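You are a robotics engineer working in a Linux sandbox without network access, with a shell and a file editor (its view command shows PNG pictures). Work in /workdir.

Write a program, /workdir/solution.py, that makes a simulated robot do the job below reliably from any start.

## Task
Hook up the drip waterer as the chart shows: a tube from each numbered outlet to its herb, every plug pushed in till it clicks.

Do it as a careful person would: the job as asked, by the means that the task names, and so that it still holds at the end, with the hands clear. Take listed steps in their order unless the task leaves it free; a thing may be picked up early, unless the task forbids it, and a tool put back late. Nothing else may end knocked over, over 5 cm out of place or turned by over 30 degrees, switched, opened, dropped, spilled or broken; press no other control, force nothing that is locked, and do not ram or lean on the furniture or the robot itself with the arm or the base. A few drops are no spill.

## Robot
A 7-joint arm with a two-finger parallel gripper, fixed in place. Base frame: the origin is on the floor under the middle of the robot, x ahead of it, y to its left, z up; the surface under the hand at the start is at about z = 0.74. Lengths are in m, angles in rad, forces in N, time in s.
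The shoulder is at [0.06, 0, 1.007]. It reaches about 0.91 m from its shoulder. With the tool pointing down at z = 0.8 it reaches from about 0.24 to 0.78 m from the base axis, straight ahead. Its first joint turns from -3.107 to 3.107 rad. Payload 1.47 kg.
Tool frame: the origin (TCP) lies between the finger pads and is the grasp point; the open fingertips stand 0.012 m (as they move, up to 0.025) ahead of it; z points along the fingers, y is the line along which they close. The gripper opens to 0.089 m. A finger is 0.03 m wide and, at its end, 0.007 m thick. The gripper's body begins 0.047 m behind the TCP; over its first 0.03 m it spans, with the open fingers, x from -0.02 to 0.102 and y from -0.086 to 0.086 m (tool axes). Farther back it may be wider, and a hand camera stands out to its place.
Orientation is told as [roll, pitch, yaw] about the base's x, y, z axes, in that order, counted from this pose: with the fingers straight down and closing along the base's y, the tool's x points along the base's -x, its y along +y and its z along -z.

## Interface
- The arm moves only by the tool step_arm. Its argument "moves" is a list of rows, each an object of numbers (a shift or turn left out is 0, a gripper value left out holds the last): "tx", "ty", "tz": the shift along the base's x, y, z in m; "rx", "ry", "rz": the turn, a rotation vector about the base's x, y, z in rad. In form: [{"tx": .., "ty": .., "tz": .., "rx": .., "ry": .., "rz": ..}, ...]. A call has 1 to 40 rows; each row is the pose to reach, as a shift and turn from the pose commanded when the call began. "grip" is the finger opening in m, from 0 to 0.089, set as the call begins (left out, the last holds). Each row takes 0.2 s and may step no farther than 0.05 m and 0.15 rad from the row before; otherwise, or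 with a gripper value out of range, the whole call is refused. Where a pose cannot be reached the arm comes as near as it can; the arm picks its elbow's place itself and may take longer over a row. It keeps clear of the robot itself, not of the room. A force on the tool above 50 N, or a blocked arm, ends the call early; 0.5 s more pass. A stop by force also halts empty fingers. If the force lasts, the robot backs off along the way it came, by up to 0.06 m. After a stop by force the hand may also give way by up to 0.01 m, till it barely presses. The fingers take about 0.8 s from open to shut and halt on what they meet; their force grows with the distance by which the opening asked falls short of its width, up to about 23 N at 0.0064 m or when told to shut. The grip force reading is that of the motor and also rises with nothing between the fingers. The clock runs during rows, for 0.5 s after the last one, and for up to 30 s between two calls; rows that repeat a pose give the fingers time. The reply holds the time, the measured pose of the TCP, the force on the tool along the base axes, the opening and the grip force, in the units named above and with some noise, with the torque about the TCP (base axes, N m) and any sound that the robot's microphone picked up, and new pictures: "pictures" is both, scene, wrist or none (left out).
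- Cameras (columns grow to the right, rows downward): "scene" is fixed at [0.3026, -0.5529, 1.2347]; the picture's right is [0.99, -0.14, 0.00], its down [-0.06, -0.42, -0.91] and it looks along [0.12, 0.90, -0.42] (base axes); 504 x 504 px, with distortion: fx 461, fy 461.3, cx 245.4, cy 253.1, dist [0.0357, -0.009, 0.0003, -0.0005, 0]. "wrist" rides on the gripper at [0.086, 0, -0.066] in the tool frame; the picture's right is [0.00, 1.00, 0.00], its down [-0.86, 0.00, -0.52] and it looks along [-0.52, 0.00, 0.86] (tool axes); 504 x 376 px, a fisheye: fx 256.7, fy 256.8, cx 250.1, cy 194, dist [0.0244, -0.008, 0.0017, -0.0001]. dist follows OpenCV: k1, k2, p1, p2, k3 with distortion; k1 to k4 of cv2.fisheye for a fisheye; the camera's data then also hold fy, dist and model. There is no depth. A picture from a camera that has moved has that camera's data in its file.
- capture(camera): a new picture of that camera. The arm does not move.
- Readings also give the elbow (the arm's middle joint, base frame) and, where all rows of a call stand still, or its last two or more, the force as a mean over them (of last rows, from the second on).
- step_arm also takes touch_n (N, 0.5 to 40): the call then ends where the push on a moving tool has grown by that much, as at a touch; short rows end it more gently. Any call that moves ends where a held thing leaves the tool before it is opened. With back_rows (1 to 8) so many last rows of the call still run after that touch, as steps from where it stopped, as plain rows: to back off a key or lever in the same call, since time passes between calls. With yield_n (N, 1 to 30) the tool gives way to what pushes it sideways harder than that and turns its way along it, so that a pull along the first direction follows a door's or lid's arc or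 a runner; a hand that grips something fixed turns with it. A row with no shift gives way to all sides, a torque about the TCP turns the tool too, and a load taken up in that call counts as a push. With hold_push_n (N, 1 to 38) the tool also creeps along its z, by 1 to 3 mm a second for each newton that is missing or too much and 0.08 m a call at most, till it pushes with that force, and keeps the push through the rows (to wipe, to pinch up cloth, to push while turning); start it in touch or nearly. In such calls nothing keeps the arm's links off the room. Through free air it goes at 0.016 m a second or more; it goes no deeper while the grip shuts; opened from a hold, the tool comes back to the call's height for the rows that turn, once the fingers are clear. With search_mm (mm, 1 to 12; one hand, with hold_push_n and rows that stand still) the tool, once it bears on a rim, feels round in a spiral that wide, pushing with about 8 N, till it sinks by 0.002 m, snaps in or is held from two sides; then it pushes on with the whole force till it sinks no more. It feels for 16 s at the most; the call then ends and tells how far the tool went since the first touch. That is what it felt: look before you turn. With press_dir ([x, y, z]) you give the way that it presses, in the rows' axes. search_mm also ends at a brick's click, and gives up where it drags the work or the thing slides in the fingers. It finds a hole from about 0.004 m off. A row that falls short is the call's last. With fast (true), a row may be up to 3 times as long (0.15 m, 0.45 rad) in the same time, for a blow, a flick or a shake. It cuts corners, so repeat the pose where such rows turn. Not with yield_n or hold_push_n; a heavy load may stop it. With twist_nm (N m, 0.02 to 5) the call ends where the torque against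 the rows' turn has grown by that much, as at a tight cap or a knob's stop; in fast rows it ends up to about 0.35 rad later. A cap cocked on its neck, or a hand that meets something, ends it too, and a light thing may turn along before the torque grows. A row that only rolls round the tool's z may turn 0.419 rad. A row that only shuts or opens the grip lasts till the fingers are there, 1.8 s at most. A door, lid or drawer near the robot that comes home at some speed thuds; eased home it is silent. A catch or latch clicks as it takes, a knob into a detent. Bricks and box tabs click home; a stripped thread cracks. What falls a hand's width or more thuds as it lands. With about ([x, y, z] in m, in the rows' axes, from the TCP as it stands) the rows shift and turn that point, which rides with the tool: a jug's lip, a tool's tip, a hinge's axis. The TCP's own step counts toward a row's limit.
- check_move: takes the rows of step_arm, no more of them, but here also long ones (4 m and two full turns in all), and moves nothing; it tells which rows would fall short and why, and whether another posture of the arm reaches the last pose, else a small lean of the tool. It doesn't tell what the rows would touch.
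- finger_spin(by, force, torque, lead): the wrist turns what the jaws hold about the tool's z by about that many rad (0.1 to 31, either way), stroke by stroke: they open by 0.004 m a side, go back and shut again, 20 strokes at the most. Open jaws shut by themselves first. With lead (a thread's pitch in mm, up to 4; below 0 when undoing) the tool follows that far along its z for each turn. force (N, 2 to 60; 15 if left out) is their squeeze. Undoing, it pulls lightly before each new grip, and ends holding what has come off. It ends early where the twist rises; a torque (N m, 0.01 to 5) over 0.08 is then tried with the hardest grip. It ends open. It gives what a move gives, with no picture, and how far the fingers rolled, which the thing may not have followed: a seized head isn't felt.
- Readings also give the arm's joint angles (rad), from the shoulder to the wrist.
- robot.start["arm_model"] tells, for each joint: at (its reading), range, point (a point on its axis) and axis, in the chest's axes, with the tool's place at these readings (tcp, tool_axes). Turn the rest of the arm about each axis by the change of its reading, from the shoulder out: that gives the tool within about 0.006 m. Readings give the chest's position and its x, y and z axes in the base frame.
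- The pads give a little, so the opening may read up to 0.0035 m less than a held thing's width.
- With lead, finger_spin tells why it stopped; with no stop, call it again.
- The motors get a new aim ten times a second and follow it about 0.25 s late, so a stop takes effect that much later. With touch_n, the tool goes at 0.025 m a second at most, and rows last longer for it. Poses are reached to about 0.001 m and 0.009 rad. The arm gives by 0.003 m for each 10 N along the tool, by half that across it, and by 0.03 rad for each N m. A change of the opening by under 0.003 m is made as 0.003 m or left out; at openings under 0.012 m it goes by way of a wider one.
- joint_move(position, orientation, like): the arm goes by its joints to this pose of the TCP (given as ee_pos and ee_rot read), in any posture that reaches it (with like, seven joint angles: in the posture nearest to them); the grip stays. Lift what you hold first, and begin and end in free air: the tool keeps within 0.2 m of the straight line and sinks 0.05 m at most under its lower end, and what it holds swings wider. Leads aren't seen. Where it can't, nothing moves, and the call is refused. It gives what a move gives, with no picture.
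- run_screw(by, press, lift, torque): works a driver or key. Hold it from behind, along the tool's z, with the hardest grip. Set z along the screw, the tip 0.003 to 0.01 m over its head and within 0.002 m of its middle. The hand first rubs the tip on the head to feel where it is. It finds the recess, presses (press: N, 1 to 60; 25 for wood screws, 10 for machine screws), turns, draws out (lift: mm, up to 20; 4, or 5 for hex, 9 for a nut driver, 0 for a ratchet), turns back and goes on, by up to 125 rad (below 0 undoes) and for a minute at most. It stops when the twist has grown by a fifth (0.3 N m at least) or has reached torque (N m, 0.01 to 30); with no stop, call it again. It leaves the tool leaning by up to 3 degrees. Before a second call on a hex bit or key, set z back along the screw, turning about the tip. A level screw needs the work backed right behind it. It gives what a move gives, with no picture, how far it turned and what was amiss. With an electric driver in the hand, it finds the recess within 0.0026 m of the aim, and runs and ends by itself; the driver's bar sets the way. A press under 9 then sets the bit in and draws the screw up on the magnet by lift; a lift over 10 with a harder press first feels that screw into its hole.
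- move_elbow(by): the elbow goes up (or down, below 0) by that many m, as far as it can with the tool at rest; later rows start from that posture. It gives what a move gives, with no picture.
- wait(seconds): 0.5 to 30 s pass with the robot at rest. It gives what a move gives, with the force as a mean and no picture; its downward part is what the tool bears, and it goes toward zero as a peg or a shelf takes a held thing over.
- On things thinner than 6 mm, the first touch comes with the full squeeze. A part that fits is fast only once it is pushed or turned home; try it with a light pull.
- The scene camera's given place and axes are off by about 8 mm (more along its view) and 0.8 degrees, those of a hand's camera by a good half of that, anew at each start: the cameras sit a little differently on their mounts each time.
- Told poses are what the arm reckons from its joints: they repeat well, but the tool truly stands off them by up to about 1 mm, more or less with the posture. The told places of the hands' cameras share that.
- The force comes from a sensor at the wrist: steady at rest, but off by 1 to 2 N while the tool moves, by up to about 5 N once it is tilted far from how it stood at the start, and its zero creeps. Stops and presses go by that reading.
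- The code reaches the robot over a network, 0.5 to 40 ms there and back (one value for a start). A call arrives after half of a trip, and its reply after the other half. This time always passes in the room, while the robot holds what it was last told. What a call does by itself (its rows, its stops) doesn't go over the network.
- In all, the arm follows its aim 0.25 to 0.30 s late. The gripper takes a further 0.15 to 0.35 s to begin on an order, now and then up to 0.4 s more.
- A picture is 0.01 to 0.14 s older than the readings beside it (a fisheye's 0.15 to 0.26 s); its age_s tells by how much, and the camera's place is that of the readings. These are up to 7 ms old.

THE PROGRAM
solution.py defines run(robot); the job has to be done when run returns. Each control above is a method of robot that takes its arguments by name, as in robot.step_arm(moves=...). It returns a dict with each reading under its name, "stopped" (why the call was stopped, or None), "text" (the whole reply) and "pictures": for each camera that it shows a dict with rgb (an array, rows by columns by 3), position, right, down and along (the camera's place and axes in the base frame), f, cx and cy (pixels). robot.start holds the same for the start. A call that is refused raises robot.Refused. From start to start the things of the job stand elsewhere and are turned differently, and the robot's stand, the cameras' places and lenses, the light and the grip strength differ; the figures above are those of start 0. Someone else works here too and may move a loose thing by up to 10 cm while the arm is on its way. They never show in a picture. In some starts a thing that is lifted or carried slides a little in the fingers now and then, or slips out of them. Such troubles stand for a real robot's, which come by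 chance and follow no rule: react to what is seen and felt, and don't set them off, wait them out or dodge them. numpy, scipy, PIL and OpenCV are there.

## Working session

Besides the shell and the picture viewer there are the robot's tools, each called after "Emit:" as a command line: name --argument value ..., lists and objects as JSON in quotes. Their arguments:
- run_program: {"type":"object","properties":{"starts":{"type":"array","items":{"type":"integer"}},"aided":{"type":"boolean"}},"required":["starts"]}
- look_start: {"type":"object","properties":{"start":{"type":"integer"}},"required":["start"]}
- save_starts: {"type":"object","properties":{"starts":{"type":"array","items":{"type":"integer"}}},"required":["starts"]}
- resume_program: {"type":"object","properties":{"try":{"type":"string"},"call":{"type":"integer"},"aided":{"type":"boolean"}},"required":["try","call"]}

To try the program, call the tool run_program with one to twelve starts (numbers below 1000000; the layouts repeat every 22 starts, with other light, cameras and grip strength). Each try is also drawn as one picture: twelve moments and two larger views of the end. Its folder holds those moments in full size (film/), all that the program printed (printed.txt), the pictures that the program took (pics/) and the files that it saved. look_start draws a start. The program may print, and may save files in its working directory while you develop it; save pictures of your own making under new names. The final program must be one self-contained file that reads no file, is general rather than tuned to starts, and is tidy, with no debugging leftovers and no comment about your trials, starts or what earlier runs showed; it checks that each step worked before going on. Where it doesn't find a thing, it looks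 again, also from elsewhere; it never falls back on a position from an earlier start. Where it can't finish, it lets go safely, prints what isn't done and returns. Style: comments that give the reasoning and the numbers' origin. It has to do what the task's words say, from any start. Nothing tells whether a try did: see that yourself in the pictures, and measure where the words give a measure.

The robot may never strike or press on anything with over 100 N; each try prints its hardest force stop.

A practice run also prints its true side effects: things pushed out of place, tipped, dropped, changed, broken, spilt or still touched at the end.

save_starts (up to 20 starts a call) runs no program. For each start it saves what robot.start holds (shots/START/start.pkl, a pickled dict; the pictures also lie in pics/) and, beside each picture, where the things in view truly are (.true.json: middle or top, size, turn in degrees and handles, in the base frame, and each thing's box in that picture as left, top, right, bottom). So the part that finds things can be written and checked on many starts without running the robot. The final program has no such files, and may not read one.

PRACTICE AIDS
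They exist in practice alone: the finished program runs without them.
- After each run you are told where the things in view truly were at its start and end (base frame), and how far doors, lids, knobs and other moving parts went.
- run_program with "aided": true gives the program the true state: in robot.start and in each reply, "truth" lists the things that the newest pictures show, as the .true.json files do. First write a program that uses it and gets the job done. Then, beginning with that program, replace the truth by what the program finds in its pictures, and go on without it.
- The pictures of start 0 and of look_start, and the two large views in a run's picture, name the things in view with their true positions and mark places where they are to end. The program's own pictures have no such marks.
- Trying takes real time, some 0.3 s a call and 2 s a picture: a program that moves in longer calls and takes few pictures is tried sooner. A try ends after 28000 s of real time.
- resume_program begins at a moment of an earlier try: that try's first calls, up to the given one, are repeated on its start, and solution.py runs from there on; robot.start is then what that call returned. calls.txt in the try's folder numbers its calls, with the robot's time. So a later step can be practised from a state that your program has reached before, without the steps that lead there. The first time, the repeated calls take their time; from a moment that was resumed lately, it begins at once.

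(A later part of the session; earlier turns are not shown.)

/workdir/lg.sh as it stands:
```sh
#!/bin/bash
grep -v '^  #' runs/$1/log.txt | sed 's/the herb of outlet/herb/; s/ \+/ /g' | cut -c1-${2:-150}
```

```bash
cd /workdir; for s in 22 23 25 26 31 37 40; do echo "--- $s"; tail -2 runs/029_start$s/log.txt | cut -c1-170; tail -3 runs/029_start$s/printed.txt | cut -c1-200; done; ls runs/029_start22; free -m; nproc; cat /sys/fs/cgroup/memory.events /sys/fs/cgroup/memory.max /sys/fs/cgroup/memory.peak 2>/dev/null; dmesg 2>/dev/null | tail -3; df -h /workdir | tail -1; du -sh runs
```

```text
--- 22
  #3 step n7 {'grip': 0.089} PIC t9/8 [0.3946, 0.1087, 1.0985] F [-0.3, 0.6, 0.0] o 0.0888 j [0.8, -0.5, -0.4, 2.1, -0.2, 1.4, 0.5]  
  #4 step n12 {'grip': 0.089} PIC t12/11 [0.3812, 0.5003, 1.0981] F [-0.2, 0.0, -0.1] o 0.0888 j [1.1, 0.4, -0.1, 1.1, -0.0, 1.6, 1.0]  
--- 23
  #3 step n7 {'grip': 0.089} PIC t9/8 [0.4177, 0.0956, 1.0977] F [0.0, 0.0, 0.1] o 0.0888 j [1.0, -0.5, -0.5, 2.1, -0.3, 1.5, 0.5]  
  #4 step n12 {'grip': 0.089} PIC t12/11 [0.4076, 0.4835, 1.0981] F [0.0, -0.2, 0.4] o 0.0888 j [1.2, 0.4, -0.4, 1.1, 0.1, 1.6, 0.9]  
--- 25
  #41 step n7 {'grip': 0.089} PIC t132/449 [0.2916, 0.5213, 1.0017] F [-0.9, 0.9, 1.0] o 0.0886 j [0.4, 0.4, 1.1, 1.7, -0.9, 1.3, 1.8]  
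  #42 step n5 {'grip': 0.089} PIC t134/451 [0.385, 0.5535, 1.0232] F [-0.4, 0.1, 0.3] o 0.0886 j [0.5, 0.8, 1.0, 1.1, -0.8, 1.6, 1.4]  
--- 26
  #10 step n6 {'grip': 0.089} PIC t37/189 [0.5483, -0.1318, 1.0289] F [-0.4, 0.4, -0.1] o 0.0888 j [1.5, -0.5, -1.5, 1.8, -0.5, 1.3, 0.1]  
mount [-0.0017 -0.0003 -0.0003 -0.0018  0.0024 -0.0012]
--- 31
  #137 step n8 {'grip': 0.089} PIC t421/867 [0.0389, -0.3604, 1.0027] F [-0.2, -0.4, 0.0] o 0.0884 j [-1.6, -0.7, -0.1, 2.7, 0.0, 0.7, -0.1]  
  #138 step n5 {'grip': 0.089} PIC t423/869 [-0.084, -0.4013, 1.0296] F [0.1, 0.0, 0.0] o 0.0884 j [-1.6, -0.2, -0.3, 2.1, -0.0, 1.2, -0.3]  
--- 37
  #61 step n8 {'grip': 0.089} PIC t180/499 [0.3638, 0.1597, 1.0031] F [0.0, 0.0, 0.3] o 0.0888 j [1.0, -0.8, -0.4, 2.7, -0.7, 1.0, 1.0]  
  #62 step n6 {'grip': 0.089} PIC t183/501 [0.474, 0.0313, 1.0292] F [0.0, 0.0, 0.3] o 0.0888 j [1.2, -0.5, -0.9, 2.1, -0.4, 1.3, 0.4]  
--- 40
  #40 step n7 {'grip': 0.089} PIC t123/417 [0.361, 0.5312, 1.0016] F [0.0, -0.2, 0.4] o 0.0887 j [-1.1, -0.5, 2.1, 1.7, -0.0, 1.0, 1.1]  
  #41 step n5 {'grip': 0.089} PIC t125/419 [0.4249, 0.5288, 1.0235] F [0.2, -0.4, 0.1] o 0.0887 j [-1.7, -0.7, 2.3, 1.1, 0.4, 1.4, 0.8]  
calls.txt
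film
film.png
log.txt
pics
printed.txt
replies.pkl
solution.py
               total        used        free      shared  buff/cache   available
Mem:            3984         299        3748          13         121        3685
Swap:              0           0           0
2
/dev/vda        252G  3.3G   78G   4% /
1.6G	runs
```

```bash
cd /workdir && for s in 41 36; do echo "--- $s"; ./lg.sh 029_start$s 120 | grep -v '^cube\|^in hand\|^twist\|^grip\|^touch\|^close'; done
```

```text
--- 41
mount [ 0.0049 -0.0005 -0.0028 -0.0014 -0.0065 0.005 ]
stock 1 views 6 hid 0 [(29, 86, ''), (27, 64, ''), (29, 113, ''), (27, 68, ''), (31, 64, '')] boxes [[5, 2], [-4, -294],
== next herb 4 [-0.126 -0.437 0.747] -88 0.0
free 0.03 lean 18 roll 0 stretch 0.24
felt -0.2
enter [-7.2 0.4 -0.6] [-3.4 0.3 -0.9]
stock 2 views 6 hid 0 [(30, 186, 'S'), (26, 176, ''), (26, 228, ''), (30, 224, ''), (23, 176, '')] boxes [[5, 2], [-4, -
== next outlet 4 [-0.171 0.108 0.746] 82 0.0
free 0.0275 lean 18 roll 0 stretch 0.33
felt 0.8
enter [-6.2 -0.2 -0.3] [-3.1 -1.1 1.3]
stock 3 views 6 hid 0 [(45, 243, 'SS'), (28, 259, ''), (28, 259, ''), (26, 267, ''), (31, 243, '')] boxes [[5, 2], [-4, 
== next herb 2 [-0.122 -0.32 0.746] -89 0.0
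free 0.03 lean 18 roll 0 stretch 0.24
felt 0.3
enter [-6.7 0.3 -1. ] [-2.6 -0.3 -0.5]
stock 4 views 6 hid 0 [(43, 252, 'SS'), (34, 107, 'S'), (27, 107, ''), (25, 201, ''), (31, 251, '')] boxes [[5, 2], [-4,
== next outlet 2 [-0.138 0.223 0.746] 84 0.0
free 0.03 lean 18 roll 0 stretch 0.44
felt 0.5
enter [-5.7 -0.5 -0.3] [-2.5 0.8 0.5]
felt -0.5
enter [-5.9 -0. -0.3] [-2.8 -0.3 0.8]
felt -1.9
enter [-7.4 0.6 -1. ] [-3.8 0.8 -1.3]
SETBACK a plug did not click into outlet 2
stock 5 views 6 hid 0 [(49, 293, 'SS'), (43, 158, 'S'), (27, 158, ''), (28, 217, ''), (24, 201, '')] boxes [[28, 2], [-4
== next outlet 2 [-0.194 0.118 0.746] 59 0.99
unfit False True 0.0135
SETBACK a plug could not be gripped where it lay
stock 6 views 6 hid 0 [(54, 288, 'SS'), (42, 216, 'S'), (28, 216, ''), (29, 279, ''), (25, 289, '')] boxes [[28, 3], [-4
== next outlet 2 [-0.194 0.119 0.746] 59 1.0
rearrange 1 [(0.12, 0.0), (0.42, 0.018), (0.42, -0.018), (3.68, 50), (4.28, 3), (4.5, 12), (5.02, 18), (6.98, 24), (7.13
by top [ 0.0343 -0.0206 0. ] -13
stock 7 views 6 hid 0 [(50, 277, 'SS'), (47, 177, 'S'), (28, 177, ''), (26, 207, ''), (26, 221, '')] boxes [[28, 2], [-4
== next outlet 2 [-0.16 0.098 0.745] 44 0.0
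free 0.03 lean 18 roll 0 stretch 0.32
felt 0.3
enter [-6.2 -0. -0.5] [-2.2 0.8 -1.8]
stock 8 views 6 hid 0 [(42, 260, 'SS'), (48, 293, 'SS'), (29, 267, ''), (27, 317, ''), (29, 260, '')] boxes [[34, 2], [-
== next herb 3 [-0.099 0.219 0.746] 91 0.0
free 0.03 lean 18 roll 0 stretch 0.47
felt 0.4
enter [-6. 0.4 -0.5] [-2.3 0.2 -0.6]
stock 9 views 6 hid 0 [(42, 268, 'SS'), (47, 242, 'SS'), (36, 231, 'S'), (26, 248, ''), (28, 231, '')] boxes [[34, 2], [
== next outlet 3 [-0.11 -0.225 0.746] -75 0.0
free 0.03 lean 18 roll 0 stretch 0.26
felt 0.2
enter [-7.3 -0. -1.3] [-3. -1.2 -0.3]
stock 10 views 6 hid 0 [(42, 237, 'SS'), (47, 213, 'SS'), (48, 213, 'SS'), (25, 279, ''), (27, 266, '')] boxes [[37, 4],
== next herb 5 [-0.205 -0.292 0.746] -82 0.0
free 0.03 lean 18 roll -9 stretch 0.20
felt 0.1
enter [-6.9 0.6 -1. ] [-2.5 0.7 -1.6]
stock 11 views 6 hid 0 [(43, 246, 'SS'), (48, 211, 'SS'), (47, 211, 'SS'), (36, 239, 'S'), (29, 248, '')] boxes [[38, 4]
== next outlet 5 [-0.231 0.305 0.746] 93 0.0
free 0.03 lean 18 roll 0 stretch 0.48
felt -0.3
enter [-7.1 0.2 -1.8] [-3.2 -1.1 -1. ]
felt -0.4
enter [-7.4 -0. -1. ] [-3.5 -0.5 -0.8]
felt -0.5
enter [-5.8 0.4 0.5] [-2.9 1.2 0.3]
SETBACK a plug did not click into outlet 5
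stock 12 views 6 hid 0 [(42, 225, 'SS'), (47, 211, 'SS'), (43, 211, 'SS'), (52, 220, 'S'), (37, 220, '')] boxes [[49, 5]
== next outlet 5 [-0.071 -0.091 0.746] -12 0.0
free 0.03 lean 18 roll 0 stretch 0.28
felt -2.1
enter [-6.5 -0. -0.4] [-2.4 -0.9 -0. ]
felt -0.3
enter [-7.9 -0.3 -1.8] [-2.2 0.4 -3.4]
felt -4.0
felt -4.0
enter [-7.1 -0.4 -0.8] [-4.7 -1.7 -0.3]
SETBACK a plug did not click into outlet 5
stock 13 views 6 hid 0 [(41, 259, 'SS'), (51, 214, 'SS'), (46, 214, 'SS'), (47, 141, 'S'), (36, 141, '')] boxes [[78, 6]
== next outlet 5 [-0.064 -0.092 0.751] -35 0.79
free 0.03 None
SETBACK a plug could not be gripped where it lay
stock 14 views 6 hid 0 [(43, 256, 'SS'), (51, 212, 'SS'), (44, 212, 'SS'), (45, 143, 'S'), (38, 143, '')] boxes [[78, 5]
== next outlet 5 [-0.065 -0.092 0.75 ] -36 1.0
rearrange 1 [(0.66, 0.0), (0.97, 0.018), (1.11, 14), (1.18, 17), (1.28, 6), (1.5, 24), (2.53, 41), (2.92, -0.018), (3.63
by top [ 0.0304 -0.0088 0. ] 3
stock 15 views 6 hid 0 [(43, 247, 'SS'), (53, 212, 'SS'), (47, 212, 'SS'), (46, 162, 'S'), (41, 162, '')] boxes [[78, 6]
== next outlet 5 [-0.032 -0.094 0.747] -30 0.0
free 0.03 lean 32 roll 0 stretch 0.31
SETBACK a box is no longer where it was
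--- 36
mount [-0.0014 0.0002 -0.0043 0.0048 0.0005 0.0005]
stock 1 views 6 hid 0 [(38, 145, ''), (27, 65, ''), (35, 118, ''), (32, 150, ''), (36, 65, '')] boxes [[-3, -3], [22, -3
== next herb 4 [-0.185 -0.305 0.747] -94 0.0
free 0.0285 lean 18 roll 0 stretch 0.23
felt -0.0
enter [-6.8 -0.2 -1. ] [-2.1 -0.9 -1.4]
stock 2 views 6 hid 0 [(43, 178, 'S'), (42, 264, ''), (44, 250, ''), (32, 178, ''), (37, 221, '')] boxes [[-3, -3], [21,
== next outlet 4 [-0.168 0.068 0.746] 83 0.0
free 0.027 lean 18 roll 0 stretch 0.30
felt -0.0
enter [-6.7 0.7 -1.2] [-3. 0.6 -0.7]
stock 3 views 11 hid 1 [(42, 198, 'SS'), (36, 151, ''), (32, 153, ''), (51, 40, ''), (69, 40, '')] boxes [[-2, -3], [22,
== next herb 3 [-0.077 0.345 0.747] 99 0.0
free 0.03 lean 18 roll 0 stretch 0.58
felt 0.4
enter [-6.3 0.4 -1.1] [-2.9 0.9 -0.7]
stock 4 views 11 hid 1 [(40, 205, 'SS'), (29, 80, 'S'), (25, 49, ''), (49, 47, ''), (71, 47, '')] boxes [[-2, -3], [22, 
== next outlet 3 [-0.027 -0.205 0.746] -86 1.0
rearrange 0 [(3.24, -0.018), (4.2, 41), (4.2, 45), (4.33, 52), (5.89, 10), (6.29, 37)]
by top [-0.0406 0.0071 0. ] -13
stock 5 views 11 hid 1 [(44, 201, 'SS'), (32, 96, 'S'), (27, 94, ''), (51, 72, ''), (69, 72, '')] boxes [[-2, -4], [22, 
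== next outlet 3 [-0.072 -0.198 0.746] -102 0.0
free 0.03 lean 18 roll 0 stretch 0.37
felt 0.3
enter [-6.2 -0.2 -0. ] [-2.5 -0.4 0.5]
stock 6 views 11 hid 1 [(71, 118, 'SS'), (40, 216, 'SS'), (28, 86, ''), (44, 91, ''), (70, 86, '')] boxes [[3, -3], [21,
== next herb 2 [-0.043 -0.379 0.747] -98 0.0
free 0.03 lean 18 roll 0 stretch 0.38
felt -3.1
felt -3.3
enter [-7.9 -0.1 -1.6] [-7. -0.8 1.4]
felt -0.8
enter [-7.8 0.4 0.5] [-5.2 2.9 2.4]
felt -0.1
enter [-6.6 0.3 0.5] [-4. 1.9 1.4]
SETBACK a plug did not click into herb 2
stock 7 views 11 hid 1 [(80, 125, 'SS'), (44, 210, 'SS'), (48, 36, ''), (27, 81, ''), (72, 36, '')] boxes [[3, -3], [35,
== next herb 2 [-0.252 -0.435 0.746] -67 0.0
free 0.03 lean 18 roll 0 stretch 0.16
felt -2.6
felt -2.8
enter [-7.9 -0.1 -1.6] [-3.7 1. 0.6]
stock 8 views 11 hid 1 [(110, 127, 'SS'), (45, 211, 'SS'), (48, 44, 'S'), (29, 88, ''), (69, 44, '')] boxes [[3, -3], [3
== next outlet 2 [-0.08 0.041 0.747] 78 1.0
rearrange 0 [(0.64, 0.018), (0.65, 0.0), (1.68, 5), (4.52, 19), (4.79, 14), (5.52, 25), (5.88, 31), (5.98, 38)]
by top [-0.0391 0.0083 0. ] 13
stock 9 views 11 hid 1 [(73, 137, 'SS'), (44, 211, 'SS'), (47, 22, 'S'), (27, 69, ''), (65, 22, '')] boxes [[3, -3], [35
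== next outlet 2 [-0.081 0.04 0.747] 74 1.0
rearrange 0 [(0.62, 0.0), (1.56, 22), (1.59, 24), (1.96, 31), (2.31, 38), (2.86, 0.018), (4.5, 7), (4.78, 10)]
SETBACK a plug could not be picked out
stock 10 views 11 hid 1 [(73, 173, 'SS'), (42, 208, 'SS'), (47, 81, 'S'), (28, 94, ''), (64, 81, '')] boxes [[3, -3], [3
== next outlet 2 [-0.081 0.04 0.747] 74 1.0
rearrange 1 [(0.63, 0.0), (2.88, 0.018), (3.81, 7), (4.97, 19), (5.04, 11), (5.74, 25), (6.13, 32), (6.16, 39)]
SETBACK a plug could not be picked out
stock 11 views 11 hid 1 [(80, 185, 'SS'), (45, 217, 'SS'), (45, 87, 'S'), (27, 63, ''), (66, 63, '')] boxes [[3, -3], [3
== next outlet 2 [-0.082 0.041 0.747] 74 1.0
rearrange 2 [(3.34, 5), (3.44, 0.0), (3.69, 0.018), (4.75, 14), (5.05, 19), (5.35, 24), (5.93, 40), (6.05, 31)]
SETBACK a plug could not be picked out
stock 12 views 11 hid 1 [(110, 154, 'SS'), (42, 210, 'SS'), (47, 76, 'S'), (26, 74, ''), (67, 74, '')] boxes [[3, -3], [
== next outlet 2 [-0.081 0.041 0.747] 74 1.0
rearrange 3 [(1.42, 0.0), (1.56, 5), (3.65, 0.018), (4.93, 12), (5.18, 20), (5.56, 25), (6.01, 34), (6.19, 38)]
by top [-0.0384 0.0111 0. ] 13
stock 13 views 11 hid 1 [(110, 121, 'SS'), (45, 209, 'SS'), (49, 76, 'S'), (28, 61, ''), (67, 61, '')] boxes [[3, -3], [
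== next outlet 2 [-0.082 0.042 0.747] 73 1.0
rearrange 0 [(0.6, 0.0), (1.54, 5), (2.78, 0.018), (4.88, 11), (4.97, 17), (5.69, 24), (6.03, 31), (6.14, 39)]
SETBACK a plug could not be picked out
stock 14 views 11 hid 1 [(110, 83, 'SS'), (46, 210, 'SS'), (46, 70, 'S'), (26, 64, ''), (63, 64, '')] boxes [[4, -3], [3
== next outlet 2 [-0.082 0.042 0.747] 73 1.0
rearrange 1 [(0.65, 0.0), (1.54, 5), (1.58, 24), (1.59, 22), (1.94, 31), (2.29, 38), (2.83, 0.018), (4.94, 14)]
SETBACK a plug could not be picked out
```

```bash
cd /workdir && ./lg.sh 029_start41 100 | awk '/^stock 2/,/^stock 5/' | grep '^twist\|^enter\|^==\|^felt\|^cube\|^in hand' | sed 's/twist //; s/ None//' | awk '{printf "%s | ", $0; if (NR%3==0) print ""}'; echo; ./lg.sh 029_start41 100 | awk '/^stock 7/,/^stock 13/' | grep '^twist\|^enter\|^==\|^felt' | sed 's/twist //; s/ None//' | awk '{printf "%s | ", $0; if (NR%3==0) print ""}'
```

```text
== next outlet 4 [-0.171 0.108 0.746] 82 0.0 | in hand 0.45 -0.0 -0.2 | cube 0.28 [-0.5 -0.7] | 
cube 0.49 [1. 1.2] | felt 0.8 | enter [-6.2 -0.2 -0.3] [-3.1 -1.1 1.3] | 
[-4.8 -0.3 -0.8] [-4. -0.2 -0.5] | [-3.4 -0. -1.1] [-6.3 -1.2 0.8] | [-1.5 -0. -0.8] [-6.7 -0.9 1.3] | 
[ 0.3 -0.2 -1.2] [-5.3 -0.4 0.2] snap | == next herb 2 [-0.122 -0.32 0.746] -89 0.0 | in hand 0.44 4.2 0.0 | 
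cube 0.22 [0.3 0. ] | cube 0.48 [-0.4 -0. ] | felt 0.3 | 
enter [-6.7 0.3 -1. ] [-2.6 -0.3 -0.5] | [-4.4 -0.2 -0.8] [-3.8 -1.4 0.3] | [-2.8 -0.5 -1.1] [-6.1 -1.3 1.7] | 
[-1.2 -0.2 -1.3] [-7.4 -0.8 2.3] | [ 0.3 -0.6 -1.1] [-7.3 -0.7 2.2] | [ 1.7 -0.5 -1.6] [-6.1 -1.2 -0. ] snap | 
== next outlet 2 [-0.138 0.223 0.746] 84 0.0 | in hand 0.38 0.6 0.4 | cube 0.24 [-0. 1.] | 
cube 0.48 [ 0.1 -0.4] | felt 0.5 | enter [-5.7 -0.5 -0.3] [-2.5 0.8 0.5] | 
[-3.7 -0. -0.5] [-3.6 1.1 -1.3] | [-1.2 0.5 -0.5] [-3.7 1.9 -1.6] | [ 1.7 0.7 -0.8] [-4.4 1.4 0.1] | 
[ 5.2 0.7 -0.5] [-3.7 2.1 -0.4] | [-2.8 -1.5 0.1] [ 1.3 -3.3 1.7] | in hand 0.39 -1.2 -0.2 | 
cube 0.21 [ 4.5 -1. ] | cube 0.48 [ 0.4 -0.4] | felt -0.5 | 
enter [-5.9 -0. -0.3] [-2.8 -0.3 0.8] | [-3.8 1. -0.6] [-2.9 1.4 -2. ] | [-0.7 1. -0.6] [-4.8 1.9 -0.1] | 
[ 1.7 1.1 -0.5] [-3. 1.7 -0.3] | [ 5.3 1.2 -0.4] [-3.5 1.8 -0.8] | [ 0.5 -0. -0.7] [ 0.5 -3.3 0.7] | 
in hand 0.39 -1.8 0.0 | cube 0.2 [6.2 0.2] | cube 0.49 [ 0.7 -0.1] | 
felt -1.9 | enter [-7.4 0.6 -1. ] [-3.8 0.8 -1.3] | [-4.8 0.8 -2.1] [-3.1 1.7 -2.8] | 
[-1.4 0.8 -2.6] [-3.8 1.9 -3.7] | [ 1.8 0.4 -2.9] [-3.9 1.4 -4.1] | [ 4.9 0.8 -3.6] [-4. 1.5 -4.4] | 

== next outlet 2 [-0.16 0.098 0.745] 44 0.0 | felt 0.3 | enter [-6.2 -0. -0.5] [-2.2 0.8 -1.8] | 
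[-3.5 1. -0.3] [-3.9 1.7 -0.8] | [-1.2 1. -0.1] [-5.5 1.1 0.2] | [1.7 0.5 0.1] [-4.5 2. 0.1] | 
[4.8 0.7 0. ] [-4.7 1.5 0.6] snap | == next herb 3 [-0.099 0.219 0.746] 91 0.0 | felt 0.4 | 
enter [-6. 0.4 -0.5] [-2.3 0.2 -0.6] | [-4.4 0.9 -0.7] [-4.5 -0.4 0.1] | [-3.2 1.3 -1. ] [-6.7 -0.3 0.7] | 
[-1.8 1.7 -0.7] [-6.7 0.1 0. ] | [ 0.2 2.1 -0.7] [-6.4 0.1 0.5] | [ 2.3 2.4 -0.7] [-6.9 0.2 0.9] snap | 
== next outlet 3 [-0.11 -0.225 0.746] -75 0.0 | felt 0.2 | enter [-7.3 -0. -1.3] [-3. -1.2 -0.3] | 
[-4.9 0.5 -0.9] [-4.4 -1.5 -0.5] | [-3.3 1.2 -1.1] [-5.4 -0.6 -0.4] | [-1.7 1.4 -1. ] [-7.4 -0.4 0.4] | 
[-0.5 1.4 -1.1] [-7.3 -0.4 0.5] | [ 1.1 1.3 -1.2] [-6.9 -0.4 0.3] | [ 3.1 1.3 -1.2] [-7.1 -0.6 0.4] | 
[ 5. 1.3 -1.1] [-7.3 -0.1 0.4] snap | == next herb 5 [-0.205 -0.292 0.746] -82 0.0 | felt 0.1 | 
enter [-6.9 0.6 -1. ] [-2.5 0.7 -1.6] | [-4.3 0.6 -0.9] [-5.7 0.6 1.3] | [-2.4 0.6 -0.5] [-4.1 0.3 -0.8] | 
[ 0.1 0.5 -0.7] [-5.2 0. 0.2] | [ 2.4 0.5 -1.1] [-4.9 -0.1 -0.2] | [ 4.4 0.6 -1. ] [-6.3 -0.7 0.6] snap | 
== next outlet 5 [-0.231 0.305 0.746] 93 0.0 | felt -0.3 | enter [-7.1 0.2 -1.8] [-3.2 -1.1 -1. ] | 
[-4.2 0.2 -1.4] [-4. -1.5 -0.3] | [-1.3 0.6 -0.7] [-3.4 -1.6 0.5] | [ 1.5 1. -0.2] [-4.5 -1.1 0.8] | 
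[ 3.9 1.3 -0.2] [-4.5 -0.6 0.6] | [ 6.1 1.4 -0.1] [-5.7 -0.5 1. ] | [2.2 1.4 0.3] [1.1 3.5 0.6] | 
felt -0.4 | enter [-7.4 -0. -1. ] [-3.5 -0.5 -0.8] | [-5. 0. -1.5] [-4.8 -0.7 -0.2] | 
[-3.3 0. -0.8] [-5.5 -1. 0.6] | [-0.9 0.1 -0.5] [-5.4 -0.4 1.3] | [ 1.5 -0. -0.2] [-5.1 -1.2 1.8] | 
[ 4.2 -0.1 -0.1] [-5. -0.6 1.2] | [-2.6 1. 0.3] [0.4 3.4 0.1] | felt -0.5 | 
enter [-5.8 0.4 0.5] [-2.9 1.2 0.3] | [-3.5 0.7 1.2] [-4.2 1.3 1.7] | [-0.7 0.2 1.5] [-3.7 0.9 1. ] | 
[1.8 0.6 2.2] [-6.8 0.2 4.3] | [3.1 0.4 2.1] [-6.8 0.1 2.6] | [ 4.8 -0. 1.9] [-6.9 -0.2 3. ] | 
[0.6 1.1 2.7] [2.5 1.1 2.3] | [-4.6 1.7 2.8] [ 0.7 1. -0.3] | == next outlet 5 [-0.071 -0.091 0.746] -12 0.0 | 
felt -2.1 | enter [-6.5 -0. -0.4] [-2.4 -0.9 -0. ] | [-4.6 -0.3 -0.4] [-5.4 -2. 2.6] | 
[-2.2 -0.7 -0.1] [-3.6 -1.1 0.7] | [ 0.6 -0.9 -0.3] [-4.4 -1.2 -0.1] | [ 3.2 -0.8 -0.7] [-4.5 -1.5 0.1] | 
[ 6. -0.5 -0.6] [-4.8 -1. -0. ] | [ 1.6 0.1 -0.5] [ 0.9 2. -2.2] | felt -0.3 | 
enter [-7.9 -0.3 -1.8] [-2.2 0.4 -3.4] | [-4.5 -0.5 -2.8] [-4.3 -0.7 -3.6] | [-2. -0.3 -3.1] [-4.6 -0.4 -3. ] | 
[ 0.4 -0.5 -3.3] [-4.2 -0.6 -3.2] | [ 3.1 -0.4 -3.9] [-4.1 -0.8 -3.5] | [ 6.3 -0.4 -4.1] [-4.9 -0.6 -2.8] | 
[ 1.8 -0.1 -2.9] [0.1 0. 0.2] | felt -4.0 | felt -4.0 | 
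enter [-7.1 -0.4 -0.8] [-4.7 -1.7 -0.3] | [-5.6 -0.4 -1.7] [-4.5 -1.2 -2.1] | [-2.7 -0.3 -2.3] [-4.5 -1. -2.1] | 
[-0.4 -0.5 -3.6] [-3.7 -0.5 -5. ] | [ 3.2 -0.9 -4.2] [-3.9 -1.7 -5.7] | [ 6.7 -0.9 -4.9] [-3.7 -1.5 -5.7] | 
[-1. -1. -2.5] [-0.2 -0.3 -0.1] | 
```

```bash
cd /workdir && cat > ins.py <<'E'
import sys,re
for d in sys.argv[1:]:
    print('---',d); cur=None; name=''
    def flush():
        global cur
        if cur: print(name,' '.join(cur))
        cur=None
    for l in open(f'runs/{d}/log.txt'):
        if l.startswith('== next'): flush(); name=('H' if 'herb' in l else 'O')+re.search(r'outlet (\d)',l).group(1)
        if l.startswith('enter'): flush(); cur=[]
        if l.startswith(('enter','twist')) and cur is not None:
            v=[float(x) for x in re.findall(r'-?\d+\.\d*',l)]
            cur.append('%.0f/%.1f'%(v[0],-v[3])+('(%.0f,%.0f)'%(v[4],v[5]) if max(abs(v[4]),abs(v[5]))>2 else '')+('*' if 'snap' in l else ''))
    flush()
E
python ins.py 029_start{36,38,42,31,25,37,40} 026_start{22,24,26,41}
```

```text
--- 029_start36
H4 -7/2.1 -5/4.9 -4/7.5 -2/6.8 -1/7.7 1/6.9*
O4 -7/3.0 -6/5.7 -5/7.7 -4/7.9 -3/7.8 -1/8.2 1/6.2*
H3 -6/2.9 -5/4.6 -3/7.7 -2/6.6 -1/6.7 1/6.6*
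O3 -6/2.5 -4/4.5 -3/5.8 -1/7.0 1/6.6 3/5.4 6/5.1*
H2 -8/7.0 -7/7.7 -7/7.7 -6/9.3 -6/9.1 -5/8.9 -4/8.7 -3/8.7 -2/10.0(-1,2) -1/10.5(-0,2) 0/11.8(-0,3) 1/10.7(-1,3) 2/10.5 4/11.3(-1,2) 5/10.6 0/-0.9(1,-4)
H2 -8/5.2(3,2) -6/7.4(3,4) -5/6.5(2,3) -5/8.1(2,2) -4/9.3(3,2) -4/8.6(2,3) -3/9.4(3,2) -2/8.8(2,3) -2/11.3(3,3) -2/11.4 -2/12.4(2,2) -1/11.6 -1/12.5 -0/12.3 1/11.6 1/11.4 3/12.4 3/11.2 5/13.0 2/-3.8 -3/-0.1(0,-2)
H2 -7/4.0 -6/6.8(2,3) -5/7.4(2,3) -4/7.2(3,2) -4/9.4(3,2) -3/8.3(2,2) -2/8.5(2,1) -2/11.3(2,2) -2/11.5(2,2) -1/10.6 -1/12.0 -1/11.7 -0/11.8 0/10.8 2/11.6 3/11.0 5/10.9 3/-4.4 -1/-1.4
H2 -8/3.7 -6/6.4 -5/6.0 -4/9.0(0,3) -4/9.0(1,3) -3/8.4(0,3) -2/8.8(1,3) -1/8.7(0,3) 1/8.7(0,3) 3/8.2*
--- 029_start38
H4 -7/2.9 -6/8.4(-0,3) -3/6.7(-0,7) -0/1.0
H4 -7/5.6 -6/7.1 -6/7.2 -4/7.1 -2/7.8 -2/9.9(-1,4) -1/8.8 1/9.7 2/9.2(-3,1) 3/7.4(-3,-0) 6/6.7(-4,-1) -1/-0.7(3,-4) -5/-0.2
H4 -7/6.8(0,5) -6/4.0 -5/9.3(-0,4) -4/8.5 -3/8.5 -2/9.5(-1,2) -1/7.2 1/8.7(-2,1) 2/7.5(-2,-0) 5/7.8(-3,-0) -1/-0.5(2,-2) -7/0.9(4,-2)
H4 -7/3.9(2,1) -5/4.8 -5/9.1(2,2) -4/6.6 -3/8.3(0,2) -2/8.1 -0/8.3 1/9.9(-0,3) 2/9.4(-1,3) 2/8.9 4/10.1 5/9.6(-3,2) 1/-1.9(3,-1) -3/-1.6(4,-1) -8/0.2
H4 -6/3.0 -4/3.3 -2/7.6 -1/5.8 1/6.0*
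O4 -7/2.3 -5/4.7 -4/8.4 -2/7.1 -0/6.9 1/6.7*
H3 -8/3.4 -4/3.6 -2/5.1 -1/6.6 0/5.7 2/6.9 4/6.5 6/6.1(2,0) 1/-3.6 -9/0.2
H3 -8/3.6 -4/4.0(2,1) -3/3.9 -1/4.6(3,1) 1/5.7 9/0.0(-4,-5) -0/0.1
H2 -6/3.2 -5/4.6 -4/6.7 -3/8.7(-2,2) -2/8.8(-1,3) -1/6.6 1/7.0*
O2 -6/0.8 -4/4.5 -2/5.4 0/4.4 4/4.7 6/4.7*
H3 -7/1.4(3,-2) -5/2.9(3,-3) -4/2.9(3,0) -3/4.3(4,-1) -1/6.2 1/5.2(4,-2) 2/5.9(5,-2) 4/6.8(4,-1) 6/6.8(5,-2) 3/1.7(5,-5) -3/1.3(-1,-11) -14/-0.2
H3 -7/2.2(2,-1) -6/2.9(2,-1) 0/1.4
--- 029_start42
H3 -8/4.8 -5/4.4 -3/3.0 -2/5.1 -0/5.5(2,-0) 1/7.2 2/7.0 5/4.1(5,-1) -1/0.3
H4 -6/3.0 -5/5.1 -4/7.6(-2,1) -3/9.0(-1,2) -2/7.2 -0/6.8*
O4 -6/1.6 -4/3.5 -3/7.4 -2/7.9 -1/6.7 1/6.5*
H3 -7/4.0 -5/3.6 -3/5.1 -0/3.1 2/2.7 5/4.7(1,2) 1/0.4(4,-2) -6/-0.2
H3 -7/3.1 -6/4.0 -4/3.8 -2/3.4(4,-0) 2/2.8(4,1) 4/5.1(2,2) -2/0.1(4,-1)
H3 -8/3.6 -7/3.2(3,-1) -5/3.9(4,-1) -2/5.1(3,-0) 1/5.7(2,1) 3/4.7(3,1) 6/5.9 0/1.5
--- 029_start31
H4 -7/3.0 -5/5.2 -4/7.5 -3/8.1 -2/7.3 0/7.5 2/7.6*
--- 029_start25
H4 -6/2.6 -4/6.1 -3/7.1 -2/6.8 -1/6.9 1/7.1*
--- 029_start37
H4 -7/2.4 -5/3.6 -3/7.9 -2/6.6 -0/7.9(-2,3) 1/6.5*
--- 029_start40
H4 -7/0.5(-2,-4) -4/7.0 -2/6.3 -1/7.4 1/6.7 2/7.2*
--- 026_start22
H4 -7/2.5 -4/5.8 -3/7.8(-1,3) -2/6.9 -1/7.1(-1,2) 1/6.4*
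O4 -6/2.0 -4/5.8 -3/5.9 -1/5.6*
H2 -7/3.2 -5/5.6 -4/5.4 -1/5.3(0,-2)*
O2 -6/2.5(-1,-2) -4/5.8 -3/5.7 -1/6.1 1/6.0*
--- 026_start24
H4 -7/0.7(-1,-3) -4/7.3 -2/8.4 -1/6.5 2/5.7(-0,2)*
O4 -6/3.7 -4/5.1 -3/5.1 -1/6.1*
--- 026_start26
H4 -7/2.7 -5/5.5 -3/5.2 -2/7.4 0/7.3 2/5.6*
O4 -6/1.2 -4/4.4 -2/4.7 -0/7.3*
H2 -8/3.8 -7/6.4 -5/8.2 -4/5.9 -2/9.4(0,2) -1/6.0 0/8.9 1/9.9(0,2) 2/8.9 3/10.6 4/11.3(-0,3) -0/-0.3(-2,-3)
H2 -7/4.1 -6/7.0 -5/6.9 -4/8.8(-0,3) -4/9.4(-1,3) -4/9.0(-0,3) -3/7.8 -1/8.3 1/8.1*
O2 -6/1.4 -4/5.6 -2/5.6 -0/5.9*
--- 026_start41
H4 -7/3.1 -5/4.0 -3/6.6 -1/6.7 1/6.4 2/6.7*
O4 -7/2.1 -5/5.2 -4/7.3 -3/7.2 -2/7.0 0/7.1*
H2 -8/2.9 -5/5.0(-3,2) -3/5.7 -2/7.2(-2,3) -1/6.6 1/7.8 3/7.5 4/7.4*
```

```bash
cd /workdir && ls runs | awk -F_ '{c[$1]=c[$1]" "$2} END{for(k in c) print k, c[k]}' | sort | sed 's/start//g' | cut -c1-100 | tail -24; grep -l snap runs/0{0,1,2}*/log.txt | tr '\n' ' '; grep -c . runs/01[7-9]*/log.txt runs/02[0-5]*/log.txt | tr '\n' ' '
```

```text
005  0
006  0
007  0
008  0
009  0
010  0
011  0
012  0
013  22 23 24 25 26 27 28 29 30 31 32
014  33 34 35 36 37 38 39 40 41 42 43
016  22 25 31 36 37 38 39 41
017  0
018  0
019  22 41
020  22 41
021  22 41
022  22
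023  22
024  22
025  22
026  22 23 24 25 26 41
027  0
028  0
029  22 23 24 25 26 31 36 37 38 40 41 42
runs/021_start22/log.txt runs/021_start41/log.txt runs/026_start22/log.txt runs/026_start24/log.txt runs/026_start26/log.txt runs/026_start41/log.txt runs/029_start25/log.txt runs/029_start31/log.txt runs/029_start36/log.txt runs/029_start37/log.txt runs/029_start38/log.txt runs/029_start40/log.txt runs/029_start41/log.txt runs/029_start42/log.txt runs/019_start22/log.txt:36 runs/019_start41/log.txt:35 runs/020_start22/log.txt:50 runs/020_start41/log.txt:49 runs/021_start22/log.txt:993 runs/021_start41/log.txt:458 runs/022_start22/log.txt:26 runs/023_start22/log.txt:23 runs/024_start22/log.txt:23 runs/025_start22/log.txt:27 grep: runs/00*/log.txt: No such file or directory
```

```bash
cd /workdir && for r in 009_start0 010_start0 011_start0 012_start0 017_start0 018_start0; do echo "--- $r"; wc -l runs/$r/printed.txt; tail -32 runs/$r/printed.txt | cut -c1-130; done 2>/dev/null | head -150
```

```text
--- 009_start0
47 runs/009_start0/printed.txt
 34.0 [0.4096, 0.4005, 1.0499] [0.0, 0.0, -0.007] F [0.1, -0.3, -0.7] M [0.04, -0.01, 0.0] 0.0153 23.2 [1.42, 0.22, -0.65, 1.58, 0
 35.8 [0.3994, 0.3297, 0.8997] [0.002, 0.007, 0.059] F [0.3, -0.4, -0.5] M [0.06, 0.04, -0.01] 0.0147 23.9 [1.37, 0.11, -0.61, 2.1
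 36.9 [0.4344, 0.3094, 0.86] [0.0, -0.002, 0.068] F [0.3, 0.0, -0.6] M [0.0, 0.05, 0.0] 0.0147 22.9 [1.34, 0.24, -0.67, 2.13, 0.2,
 38.3 [0.4532, 0.3102, 0.8208] [0.0, -0.002, 0.059] F [0.2, -0.5, -0.4] M [0.09, 0.02, -0.01] 0.0147 22.7 [1.26, 0.37, -0.62, 2.1,
0 -0.0156 -0.0003 0.0003 [-0.1 -0.2  0.1] None
1 -0.0143 0.0004 0.0004 [-0.3  0.2  0.5] None
2 -0.0135 0.0001 0.0003 [-0.1  0.4  0.3] None
3 -0.0124 0.0000 0.0002 [-0.1  0.2  0.5] None
4 -0.0115 -0.0002 0.0013 [-0.1  0.1  0.5] None
5 -0.0102 0.0008 0.0013 [-0.2 -0.   0.4] None
6 -0.0092 0.0001 0.0010 [-0.3 -0.2  0.3] None
7 -0.0087 0.0000 0.0005 [-1.4 -0.3 -0.5] None
8 -0.0081 -0.0000 0.0006 [-2.3 -0.2  0.2] None
9 -0.0071 0.0000 0.0007 [-4.1 -0.9  1.3] None
10 -0.0070 -0.0002 0.0008 [-4.4  0.2 -0.4] None
11 -0.0055 -0.0001 0.0008 [-4.8 -0.6 -0. ] None
12 -0.0055 -0.0002 0.0008 [-4.6  0.  -0.2] None
13 -0.0046 -0.0002 0.0009 [-5.8 -1.3  0.7] None
14 -0.0045 -0.0003 0.0009 [-6.6 -0.3  0.8] None
15 -0.0038 0.0000 0.0007 [-8.4 -1.3  2. ] None
16 -0.0035 -0.0001 0.0008 [-10.   -0.2   2.2] None
17 -0.0034 -0.0001 0.0008 [-9.5  0.4  0.6] None
18 -0.0030 -0.0001 0.0008 [-11.5  -0.8   1.7] None
19 -0.0025 -0.0001 0.0008 [-13.6  -0.9   2.3] None
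20 -0.0023 -0.0002 0.0009 [-14.4  -1.1   2.6] None
21 -0.0019 -0.0002 0.0010 [-14.7  -1.    1.1] None
22 -0.0019 -0.0002 0.0012 [-16.3   0.1   1.3] None
23 0.0010 -0.0002 0.0009 [-13.7  -0.6  -0.3] snap
pull 67.2 [0.4704, 0.3112, 0.8211] [-0.002, 0.012, 0.063] F [-8.2, 0.0, -2.9] M [0.04, 0.23, 0.0] 0.0147 22.7 [1.2, 0.42, -0.59, 2
open 69.6 [0.4704, 0.3112, 0.8212] [-0.002, 0.014, 0.061] F [0.1, -0.3, 0.2] M [0.03, 0.02, 0.0] 0.0216 0.0 [1.2, 0.42, -0.59, 2.0
 70.9 [0.4754, 0.3102, 0.8947] [0.002, -0.002, 0.063] F [0.1, -0.4, -0.6] M [0.06, 0.03, 0.0] 0.0216 0.1 [1.22, 0.28, -0.62, 1.96,
 72.9 [0.4, 0.1994, 1.0503] [0.0, 0.0, -0.181] F [0.0, -0.3, -0.3] M [0.04, 0.0, 0.0] 0.0216 0.0 [1.26, -0.37, -0.62, 2.09, -0.21,
--- 010_start0
24 runs/010_start0/printed.txt
1.5 0 -9.5,2.1,0.1|-1.4,-1.1,0.1  -9.3,1.8,0.0|-2.7,-1.4,0.4  -7.6,0.8,-0.7|-2.7,-3.3,-0.1  -7.3,0.9,-0.6|-3.3,-3.7,-0.0  -6.8,0.8
2.5 0 -8.8,1.1,-0.9|-0.8,-2.0,0.2  -8.3,1.2,-0.8|-2.3,-3.4,-0.1  -8.3,1.1,-0.9|-2.8,-3.7,-0.0  -7.3,0.9,-0.9|-3.6,-3.4,0.5  -6.8,1
3.5 0 -9.9,4.0,-0.4|-1.9,-0.4,-0.4  -9.1,2.5,-0.4|-4.3,-1.3,0.1  -8.1,1.4,-0.8|-3.0,-3.5,-1.0  -7.1,1.5,-0.7|-3.8,-4.0,-0.6  -6.8,
5 0 -10.2,4.1,-0.8|-1.3,-0.3,0.6  -10.3,4.3,-0.9|-3.6,-1.5,1.4  -10.2,4.3,-0.9|-4.7,-1.4,0.4  -10.2,4.3,-0.8|-6.7,-1.7,1.1
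-2.5 0 -10.0,-1.6,0.1|-2.0,0.2,-0.1  -9.3,-0.9,-0.1|-3.1,1.1,-0.4  -8.1,0.1,-0.5|-0.8,3.0,-2.0  -7.8,0.2,-0.5|-2.1,2.7,-1.8  -6.8,
0 2 -8.8,0.1,1.1|-1.9,0.5,-1.7  -7.4,0.2,0.5|-2.8,-0.2,-3.6  -7.4,0.2,0.5|-2.8,-0.4,-3.8  -6.4,0.3,0.6|-4.9,-1.1,-2.0  -6.1,0.3,0.
0 3 -8.5,0.1,2.1|-0.9,0.3,-1.5  -8.0,0.1,2.0|-2.2,0.7,-2.7  -7.1,0.0,1.8|-3.2,0.7,-2.5  -6.8,-0.0,1.8|-4.5,0.6,-2.0  -6.6,0.2,1.8|
0 -2 -9.8,0.3,-2.2|-3.2,-0.4,1.3  -9.8,0.3,-2.2|-5.1,-0.4,2.2  -9.8,0.3,-2.1|-7.0,-0.6,3.0
0 -3 -10.1,0.6,-3.8|-2.7,-0.4,-0.0  -10.1,0.6,-3.8|-5.1,-0.6,1.3  -10.1,0.6,-3.9|-7.0,-0.7,2.1
 180.6 [0.4, 0.33, 0.7997] [0.0, 0.002, 0.065] F [0.5, -0.2, -0.4] M [0.04, 0.09, 0.0] 0.0147 22.7 [1.34, 0.33, -0.58, 2.22, 0.29,
 181.6 [0.4002, 0.3295, 0.7668] [0.0, 0.0, 0.054] F [0.3, -0.2, 0.1] M [0.03, 0.05, 0.02] 0.0147 23.2 [1.33, 0.42, -0.55, 2.22, 0.
open 183.5 [0.4003, 0.3293, 0.7668] [0.0, 0.0, 0.054] F [0.4, -0.1, -0.6] M [0.02, 0.06, 0.01] 0.0216 0.1 [1.33, 0.42, -0.55, 2.22
 184.9 [0.4004, 0.3303, 0.9003] [0.002, 0.0, 0.063] F [0.5, 0.1, -0.9] M [-0.01, 0.08, 0.0] 0.0216 0.1 [1.4, 0.11, -0.64, 2.13, 0.
 188.1 [0.34, 0.5804, 0.9004] [0.0, -0.007, -1.567] F [0.6, -0.4, 0.0] M [0.06, 0.07, 0.0] 0.0156 0.1 [1.56, 0.78, -0.68, 1.26, 0.
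 189.4 [0.3399, 0.5795, 0.7995] [0.001, 0.007, -1.574] F [0.1, -0.5, -0.1] M [0.09, 0.02, 0.0] 0.0156 0.1 [1.57, 0.89, -0.65, 1.39
 190.4 [0.3398, 0.5798, 0.7717] [0.002, 0.0, -1.574] F [0.1, -0.1, -0.2] M [0.01, 0.01, 0.0] 0.0156 0.0 [1.56, 0.93, -0.62, 1.39, 
touch 192.2 [0.34, 0.5804, 0.7652] [0.002, 0.0, -1.574] F [0.5, -0.6, 0.2] M [0.06, 0.08, 0.01] 0.0156 0.2 [1.55, 0.95, -0.61, 1.3
up 193.2 [0.3401, 0.5804, 0.7662] [0.002, 0.0, -1.574] F [0.3, -0.5, -0.1] M [0.08, 0.05, 0.01] 0.0156 0.1 [1.55, 0.94, -0.61, 1.3
close 195.5 [0.3401, 0.5804, 0.7662] [0.002, 0.0, -1.574] F [0.4, -0.3, -0.1] M [0.06, 0.06, 0.01] 0.0051 22.4 [1.55, 0.94, -0.61,
lift 196.9 [0.3398, 0.5798, 0.8459] [0.002, 0.0, -1.574] F [0.8, -0.4, -0.4] M [0.06, 0.13, -0.01] 0.0051 23.1 [1.56, 0.82, -0.64,
 198.3 [0.2993, 0.4801, 0.8448] [-0.002, -0.003, -1.915] F [0.7, -0.3, -0.3] M [0.09, 0.09, 0.0] 0.0051 22.9 [1.86, 0.52, -0.85, 1
 199.4 [0.3011, 0.4802, 0.7676] [-0.001, 0.0, -1.922] F [0.6, 0.1, -0.5] M [0.01, 0.09, 0.0] 0.0051 22.9 [1.78, 0.67, -0.73, 1.93,
open 201.4 [0.301, 0.4802, 0.7676] [-0.001, 0.0, -1.922] F [0.9, -0.2, -0.5] M [0.04, 0.13, 0.0] 0.0159 0.0 [1.78, 0.67, -0.73, 1.
lift 203.0 [0.3009, 0.4801, 0.9177] [-0.001, 0.0, -1.922] F [0.3, -0.1, 0.1] M [0.0, 0.04, 0.0] 0.0159 0.0 [1.92, 0.41, -0.93, 1.8
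--- 011_start0
27 runs/011_start0/printed.txt
8 -0.0074 -0.0004 0.0004 [-1.6  0.2  0. ] None
9 -0.0070 -0.0005 0.0006 [-2.8 -0.   0.2] None
10 -0.0063 -0.0004 0.0006 [-3.8 -0.4  0.5] None
11 -0.0061 -0.0004 0.0006 [-4.4 -0.8  0.7] None
12 -0.0056 -0.0002 0.0007 [-5.2 -1.1  0.7] None
13 -0.0054 -0.0002 0.0007 [-5.9 -1.5  1. ] None
14 -0.0038 -0.0002 0.0005 [-5.7 -1.   0.7] None
15 -0.0034 -0.0002 0.0005 [-7.  -1.4  1.2] None
16 -0.0033 -0.0002 0.0005 [-7.  -1.1  0.2] None
17 -0.0032 -0.0002 0.0004 [-8.1 -1.3  0.5] None
18 -0.0028 -0.0001 0.0004 [-9.2 -1.6  0.8] None
19 -0.0027 -0.0003 0.0004 [-9.9 -0.6  0.7] None
20 -0.0021 -0.0001 -0.0003 [-11.2  -2.    0.6] None
21 -0.0021 -0.0002 -0.0003 [-10.8  -0.8  -0.1] None
22 -0.0019 -0.0003 -0.0003 [-11.9  -1.    0.2] None
23 -0.0015 -0.0004 -0.0001 [-13.3  -1.4   0.7] None
24 0.0011 -0.0014 -0.0005 [-11.7  -1.3   0.1] None
25 0.0011 -0.0014 -0.0005 [-12.3  -1.4   0.6] None
26 0.0012 -0.0014 -0.0004 [-13.8  -1.9   1.1] None
27 0.0037 -0.0020 -0.0008 [-11.9  -1.3   0.4] None
28 0.0038 -0.0021 -0.0008 [-12.   -0.7  -0.4] None
29 0.0054 -0.0024 -0.0006 [-12.3  -2.1   0. ] None
pull 58.1 [0.4462, 0.5516, 0.8232] [-0.003, 0.337, -3.068] F [-6.5, 0.8, -2.3] M [0.05, 0.13, 0.06] 0.0147 23.2 [1.3, 0.75, -0.35,
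open 60.9 [0.4462, 0.5516, 0.8232] [-0.003, 0.335, -3.067] F [-0.7, -0.4, 0.2] M [0.04, -0.08, 0.01] 0.0216 0.0 [1.3, 0.75, -0.35,
 62.3 [0.4507, 0.55, 0.9161] [-0.002, 0.344, -3.075] F [-0.4, 0.0, 0.2] M [0.0, -0.04, -0.01] 0.0216 0.0 [1.3, 0.63, -0.37, 1.43, 
 64.6 [0.3598, 0.2995, 1.0498] [0.0, 0.007, 3.14] F [0.4, -0.5, -0.6] M [0.06, 0.06, 0.01] 0.0216 0.0 [1.22, -0.21, -0.39, 2.01, -
[([0.245, 0.529, 0.748], 8.0), ([0.302, -0.064, 0.748], -176.0), ([0.279, 0.732, 0.748], 2.0), ([0.238, 0.138, 0.748], -180.0), ([
--- 012_start0
13 runs/012_start0/printed.txt
s 22.2 -0.0155 0.0002 0.0221 [-0.   0.1  0.2] None None 0.0147
engage 23.8 -0.0058 0.0003 0.0220 [-5.  -2.4  0.7] None None 0.0147
back 25.0 -0.0083 -0.0001 0.0223 [0.6 0.7 0.2] None None 0.0147
tap 0.014 26.3 -0.0035 -0.0003 0.0238 [ 4.9  1.9 -1.2] None None 0.0147
[[0.449, 0.555, 0.803], [0.54, 0.624, 0.826]]
tap 0.018 27.7 -0.0047 -0.0003 0.0229 [ 5.1  3.  -1.7] None None 0.0147
[[0.448, 0.555, 0.802], [0.54, 0.624, 0.826]]
tap 0.022 29.1 -0.0029 -0.0007 0.0223 [ 7.9  3.7 -3.2] None None 0.0147
[[0.45, 0.554, 0.802], [0.54, 0.624, 0.826]]
tap 0.026 30.4 -0.0008 -0.0006 0.0226 [10.1  4.7 -3.4] None None 0.0147
[[0.452, 0.555, 0.802], [0.538, 0.623, 0.826]]
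tap 0.03 31.8 -0.0019 -0.0012 0.0227 [ 8.6  3.3 -3. ] snap None 0.0147
[[0.451, 0.554, 0.802], [0.536, 0.622, 0.826]]
--- 017_start0
27 runs/017_start0/printed.txt
start -0.0156 0.0002 0.0000 [0. 0. 0.] None None
in -0.0051 0.0002 -0.0006 [-5.3 -2.9  0.7] None None
down -0.0051 0.0001 -0.0008 [-4.9 -2.4  1.2] None None
down -0.0048 0.0004 -0.0021 [-5.1 -3.1  1.5] None None
down -0.0048 0.0003 -0.0021 [-4.7 -2.1  1.4] None None
down -0.0048 0.0003 -0.0022 [-5.2 -2.6  2.6] None None
down -0.0047 0.0004 -0.0027 [-5.5 -2.8  3.4] None None
down -0.0047 0.0004 -0.0038 [-5.9 -3.1  4.4] None None
down -0.0047 0.0005 -0.0042 [-6.5 -3.7  5.2] None None
down -0.0047 0.0005 -0.0043 [-6.7 -4.   5.7] None None
push -0.0045 0.0007 -0.0049 [-8.4 -4.8  6.8] None None
push -0.0043 0.0006 -0.0061 [-12.3  -7.8   9. ] None None
push -0.0042 0.0006 -0.0065 [-14.1  -8.6   9.5] None None
push -0.0041 0.0005 -0.0066 [-15.2  -8.7   8.9] None None
push -0.0038 0.0004 -0.0070 [-16.9  -9.6  10.1] None None
push -0.0020 0.0011 -0.0081 [-17.1  -9.2   7.9] None None
push -0.0016 0.0010 -0.0083 [-17.9  -9.3   8.3] None None
push 0.0002 0.0011 -0.0091 [-18.2  -9.    8.6] None None
push 0.0012 0.0015 -0.0095 [-18.   -8.6   8.1] None None
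push 0.0066 0.0019 -0.0114 [-12.1  -4.9   5.7] None None
push 0.0072 0.0018 -0.0115 [-12.5  -5.9   6.4] None None
push 0.0093 0.0023 -0.0122 [-10.8  -4.5   5.9] None None
push 0.0093 0.0023 -0.0123 [-12.9  -5.2   7.2] None None
push 0.0124 0.0024 -0.0133 [-11.6  -4.8   6.5] None None
push 0.0125 0.0024 -0.0134 [-13.7  -6.    8.3] None None
push 0.0147 0.0026 -0.0140 [-13.1  -5.    7.5] None None
end 0.0147 0.0026 -0.0141 [-10.8  -4.9   7.6] None None
--- 018_start0
12 runs/018_start0/printed.txt
start -0.0156 0.0002 0.0000 [0. 0. 0.] [-0.03 -0.06  0.  ] None None
in -0.0071 -0.0001 0.0004 [-0.5 -0.7  0.3] [ 0.06 -0.02  0.05] None None
push -0.0059 -0.0001 0.0001 [-3.4 -2.   0.8] [ 0.    0.04 -0.01] None None
push -0.0038 0.0001 -0.0006 [-4.5 -2.   0.6] [0.04 0.06 0.01] None None
push -0.0031 0.0001 -0.0006 [-7.3 -2.1  1.2] [ 0.01  0.12 -0.04] None None
push -0.0026 0.0001 -0.0008 [-8.8 -2.7  1.4] [-0.    0.14 -0.04] None None
push -0.0025 0.0002 -0.0006 [-10.1  -2.8   1.1] [ 0.    0.18 -0.05] None None
roll -0.0005 0.0003 -0.0004 [-6.7 -0.7 -0.6] [0.08 0.1  0.04] None None
push -0.0004 0.0004 -0.0003 [-10.8  -3.    1.3] [ 0.02  0.13 -0.03] None None
roll 0.0011 0.0003 -0.0005 [-8.2 -1.9  0.3] [0.03 0.2  0.  ] None None
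push 0.0011 0.0004 -0.0005 [-10.8  -3.5   2.4] [-0.01  0.21 -0.06] None None
roll 0.0045 -0.0001 -0.0005 [-5.1  0.3 -0.6] [0.03 0.03 0.03] snap None
```

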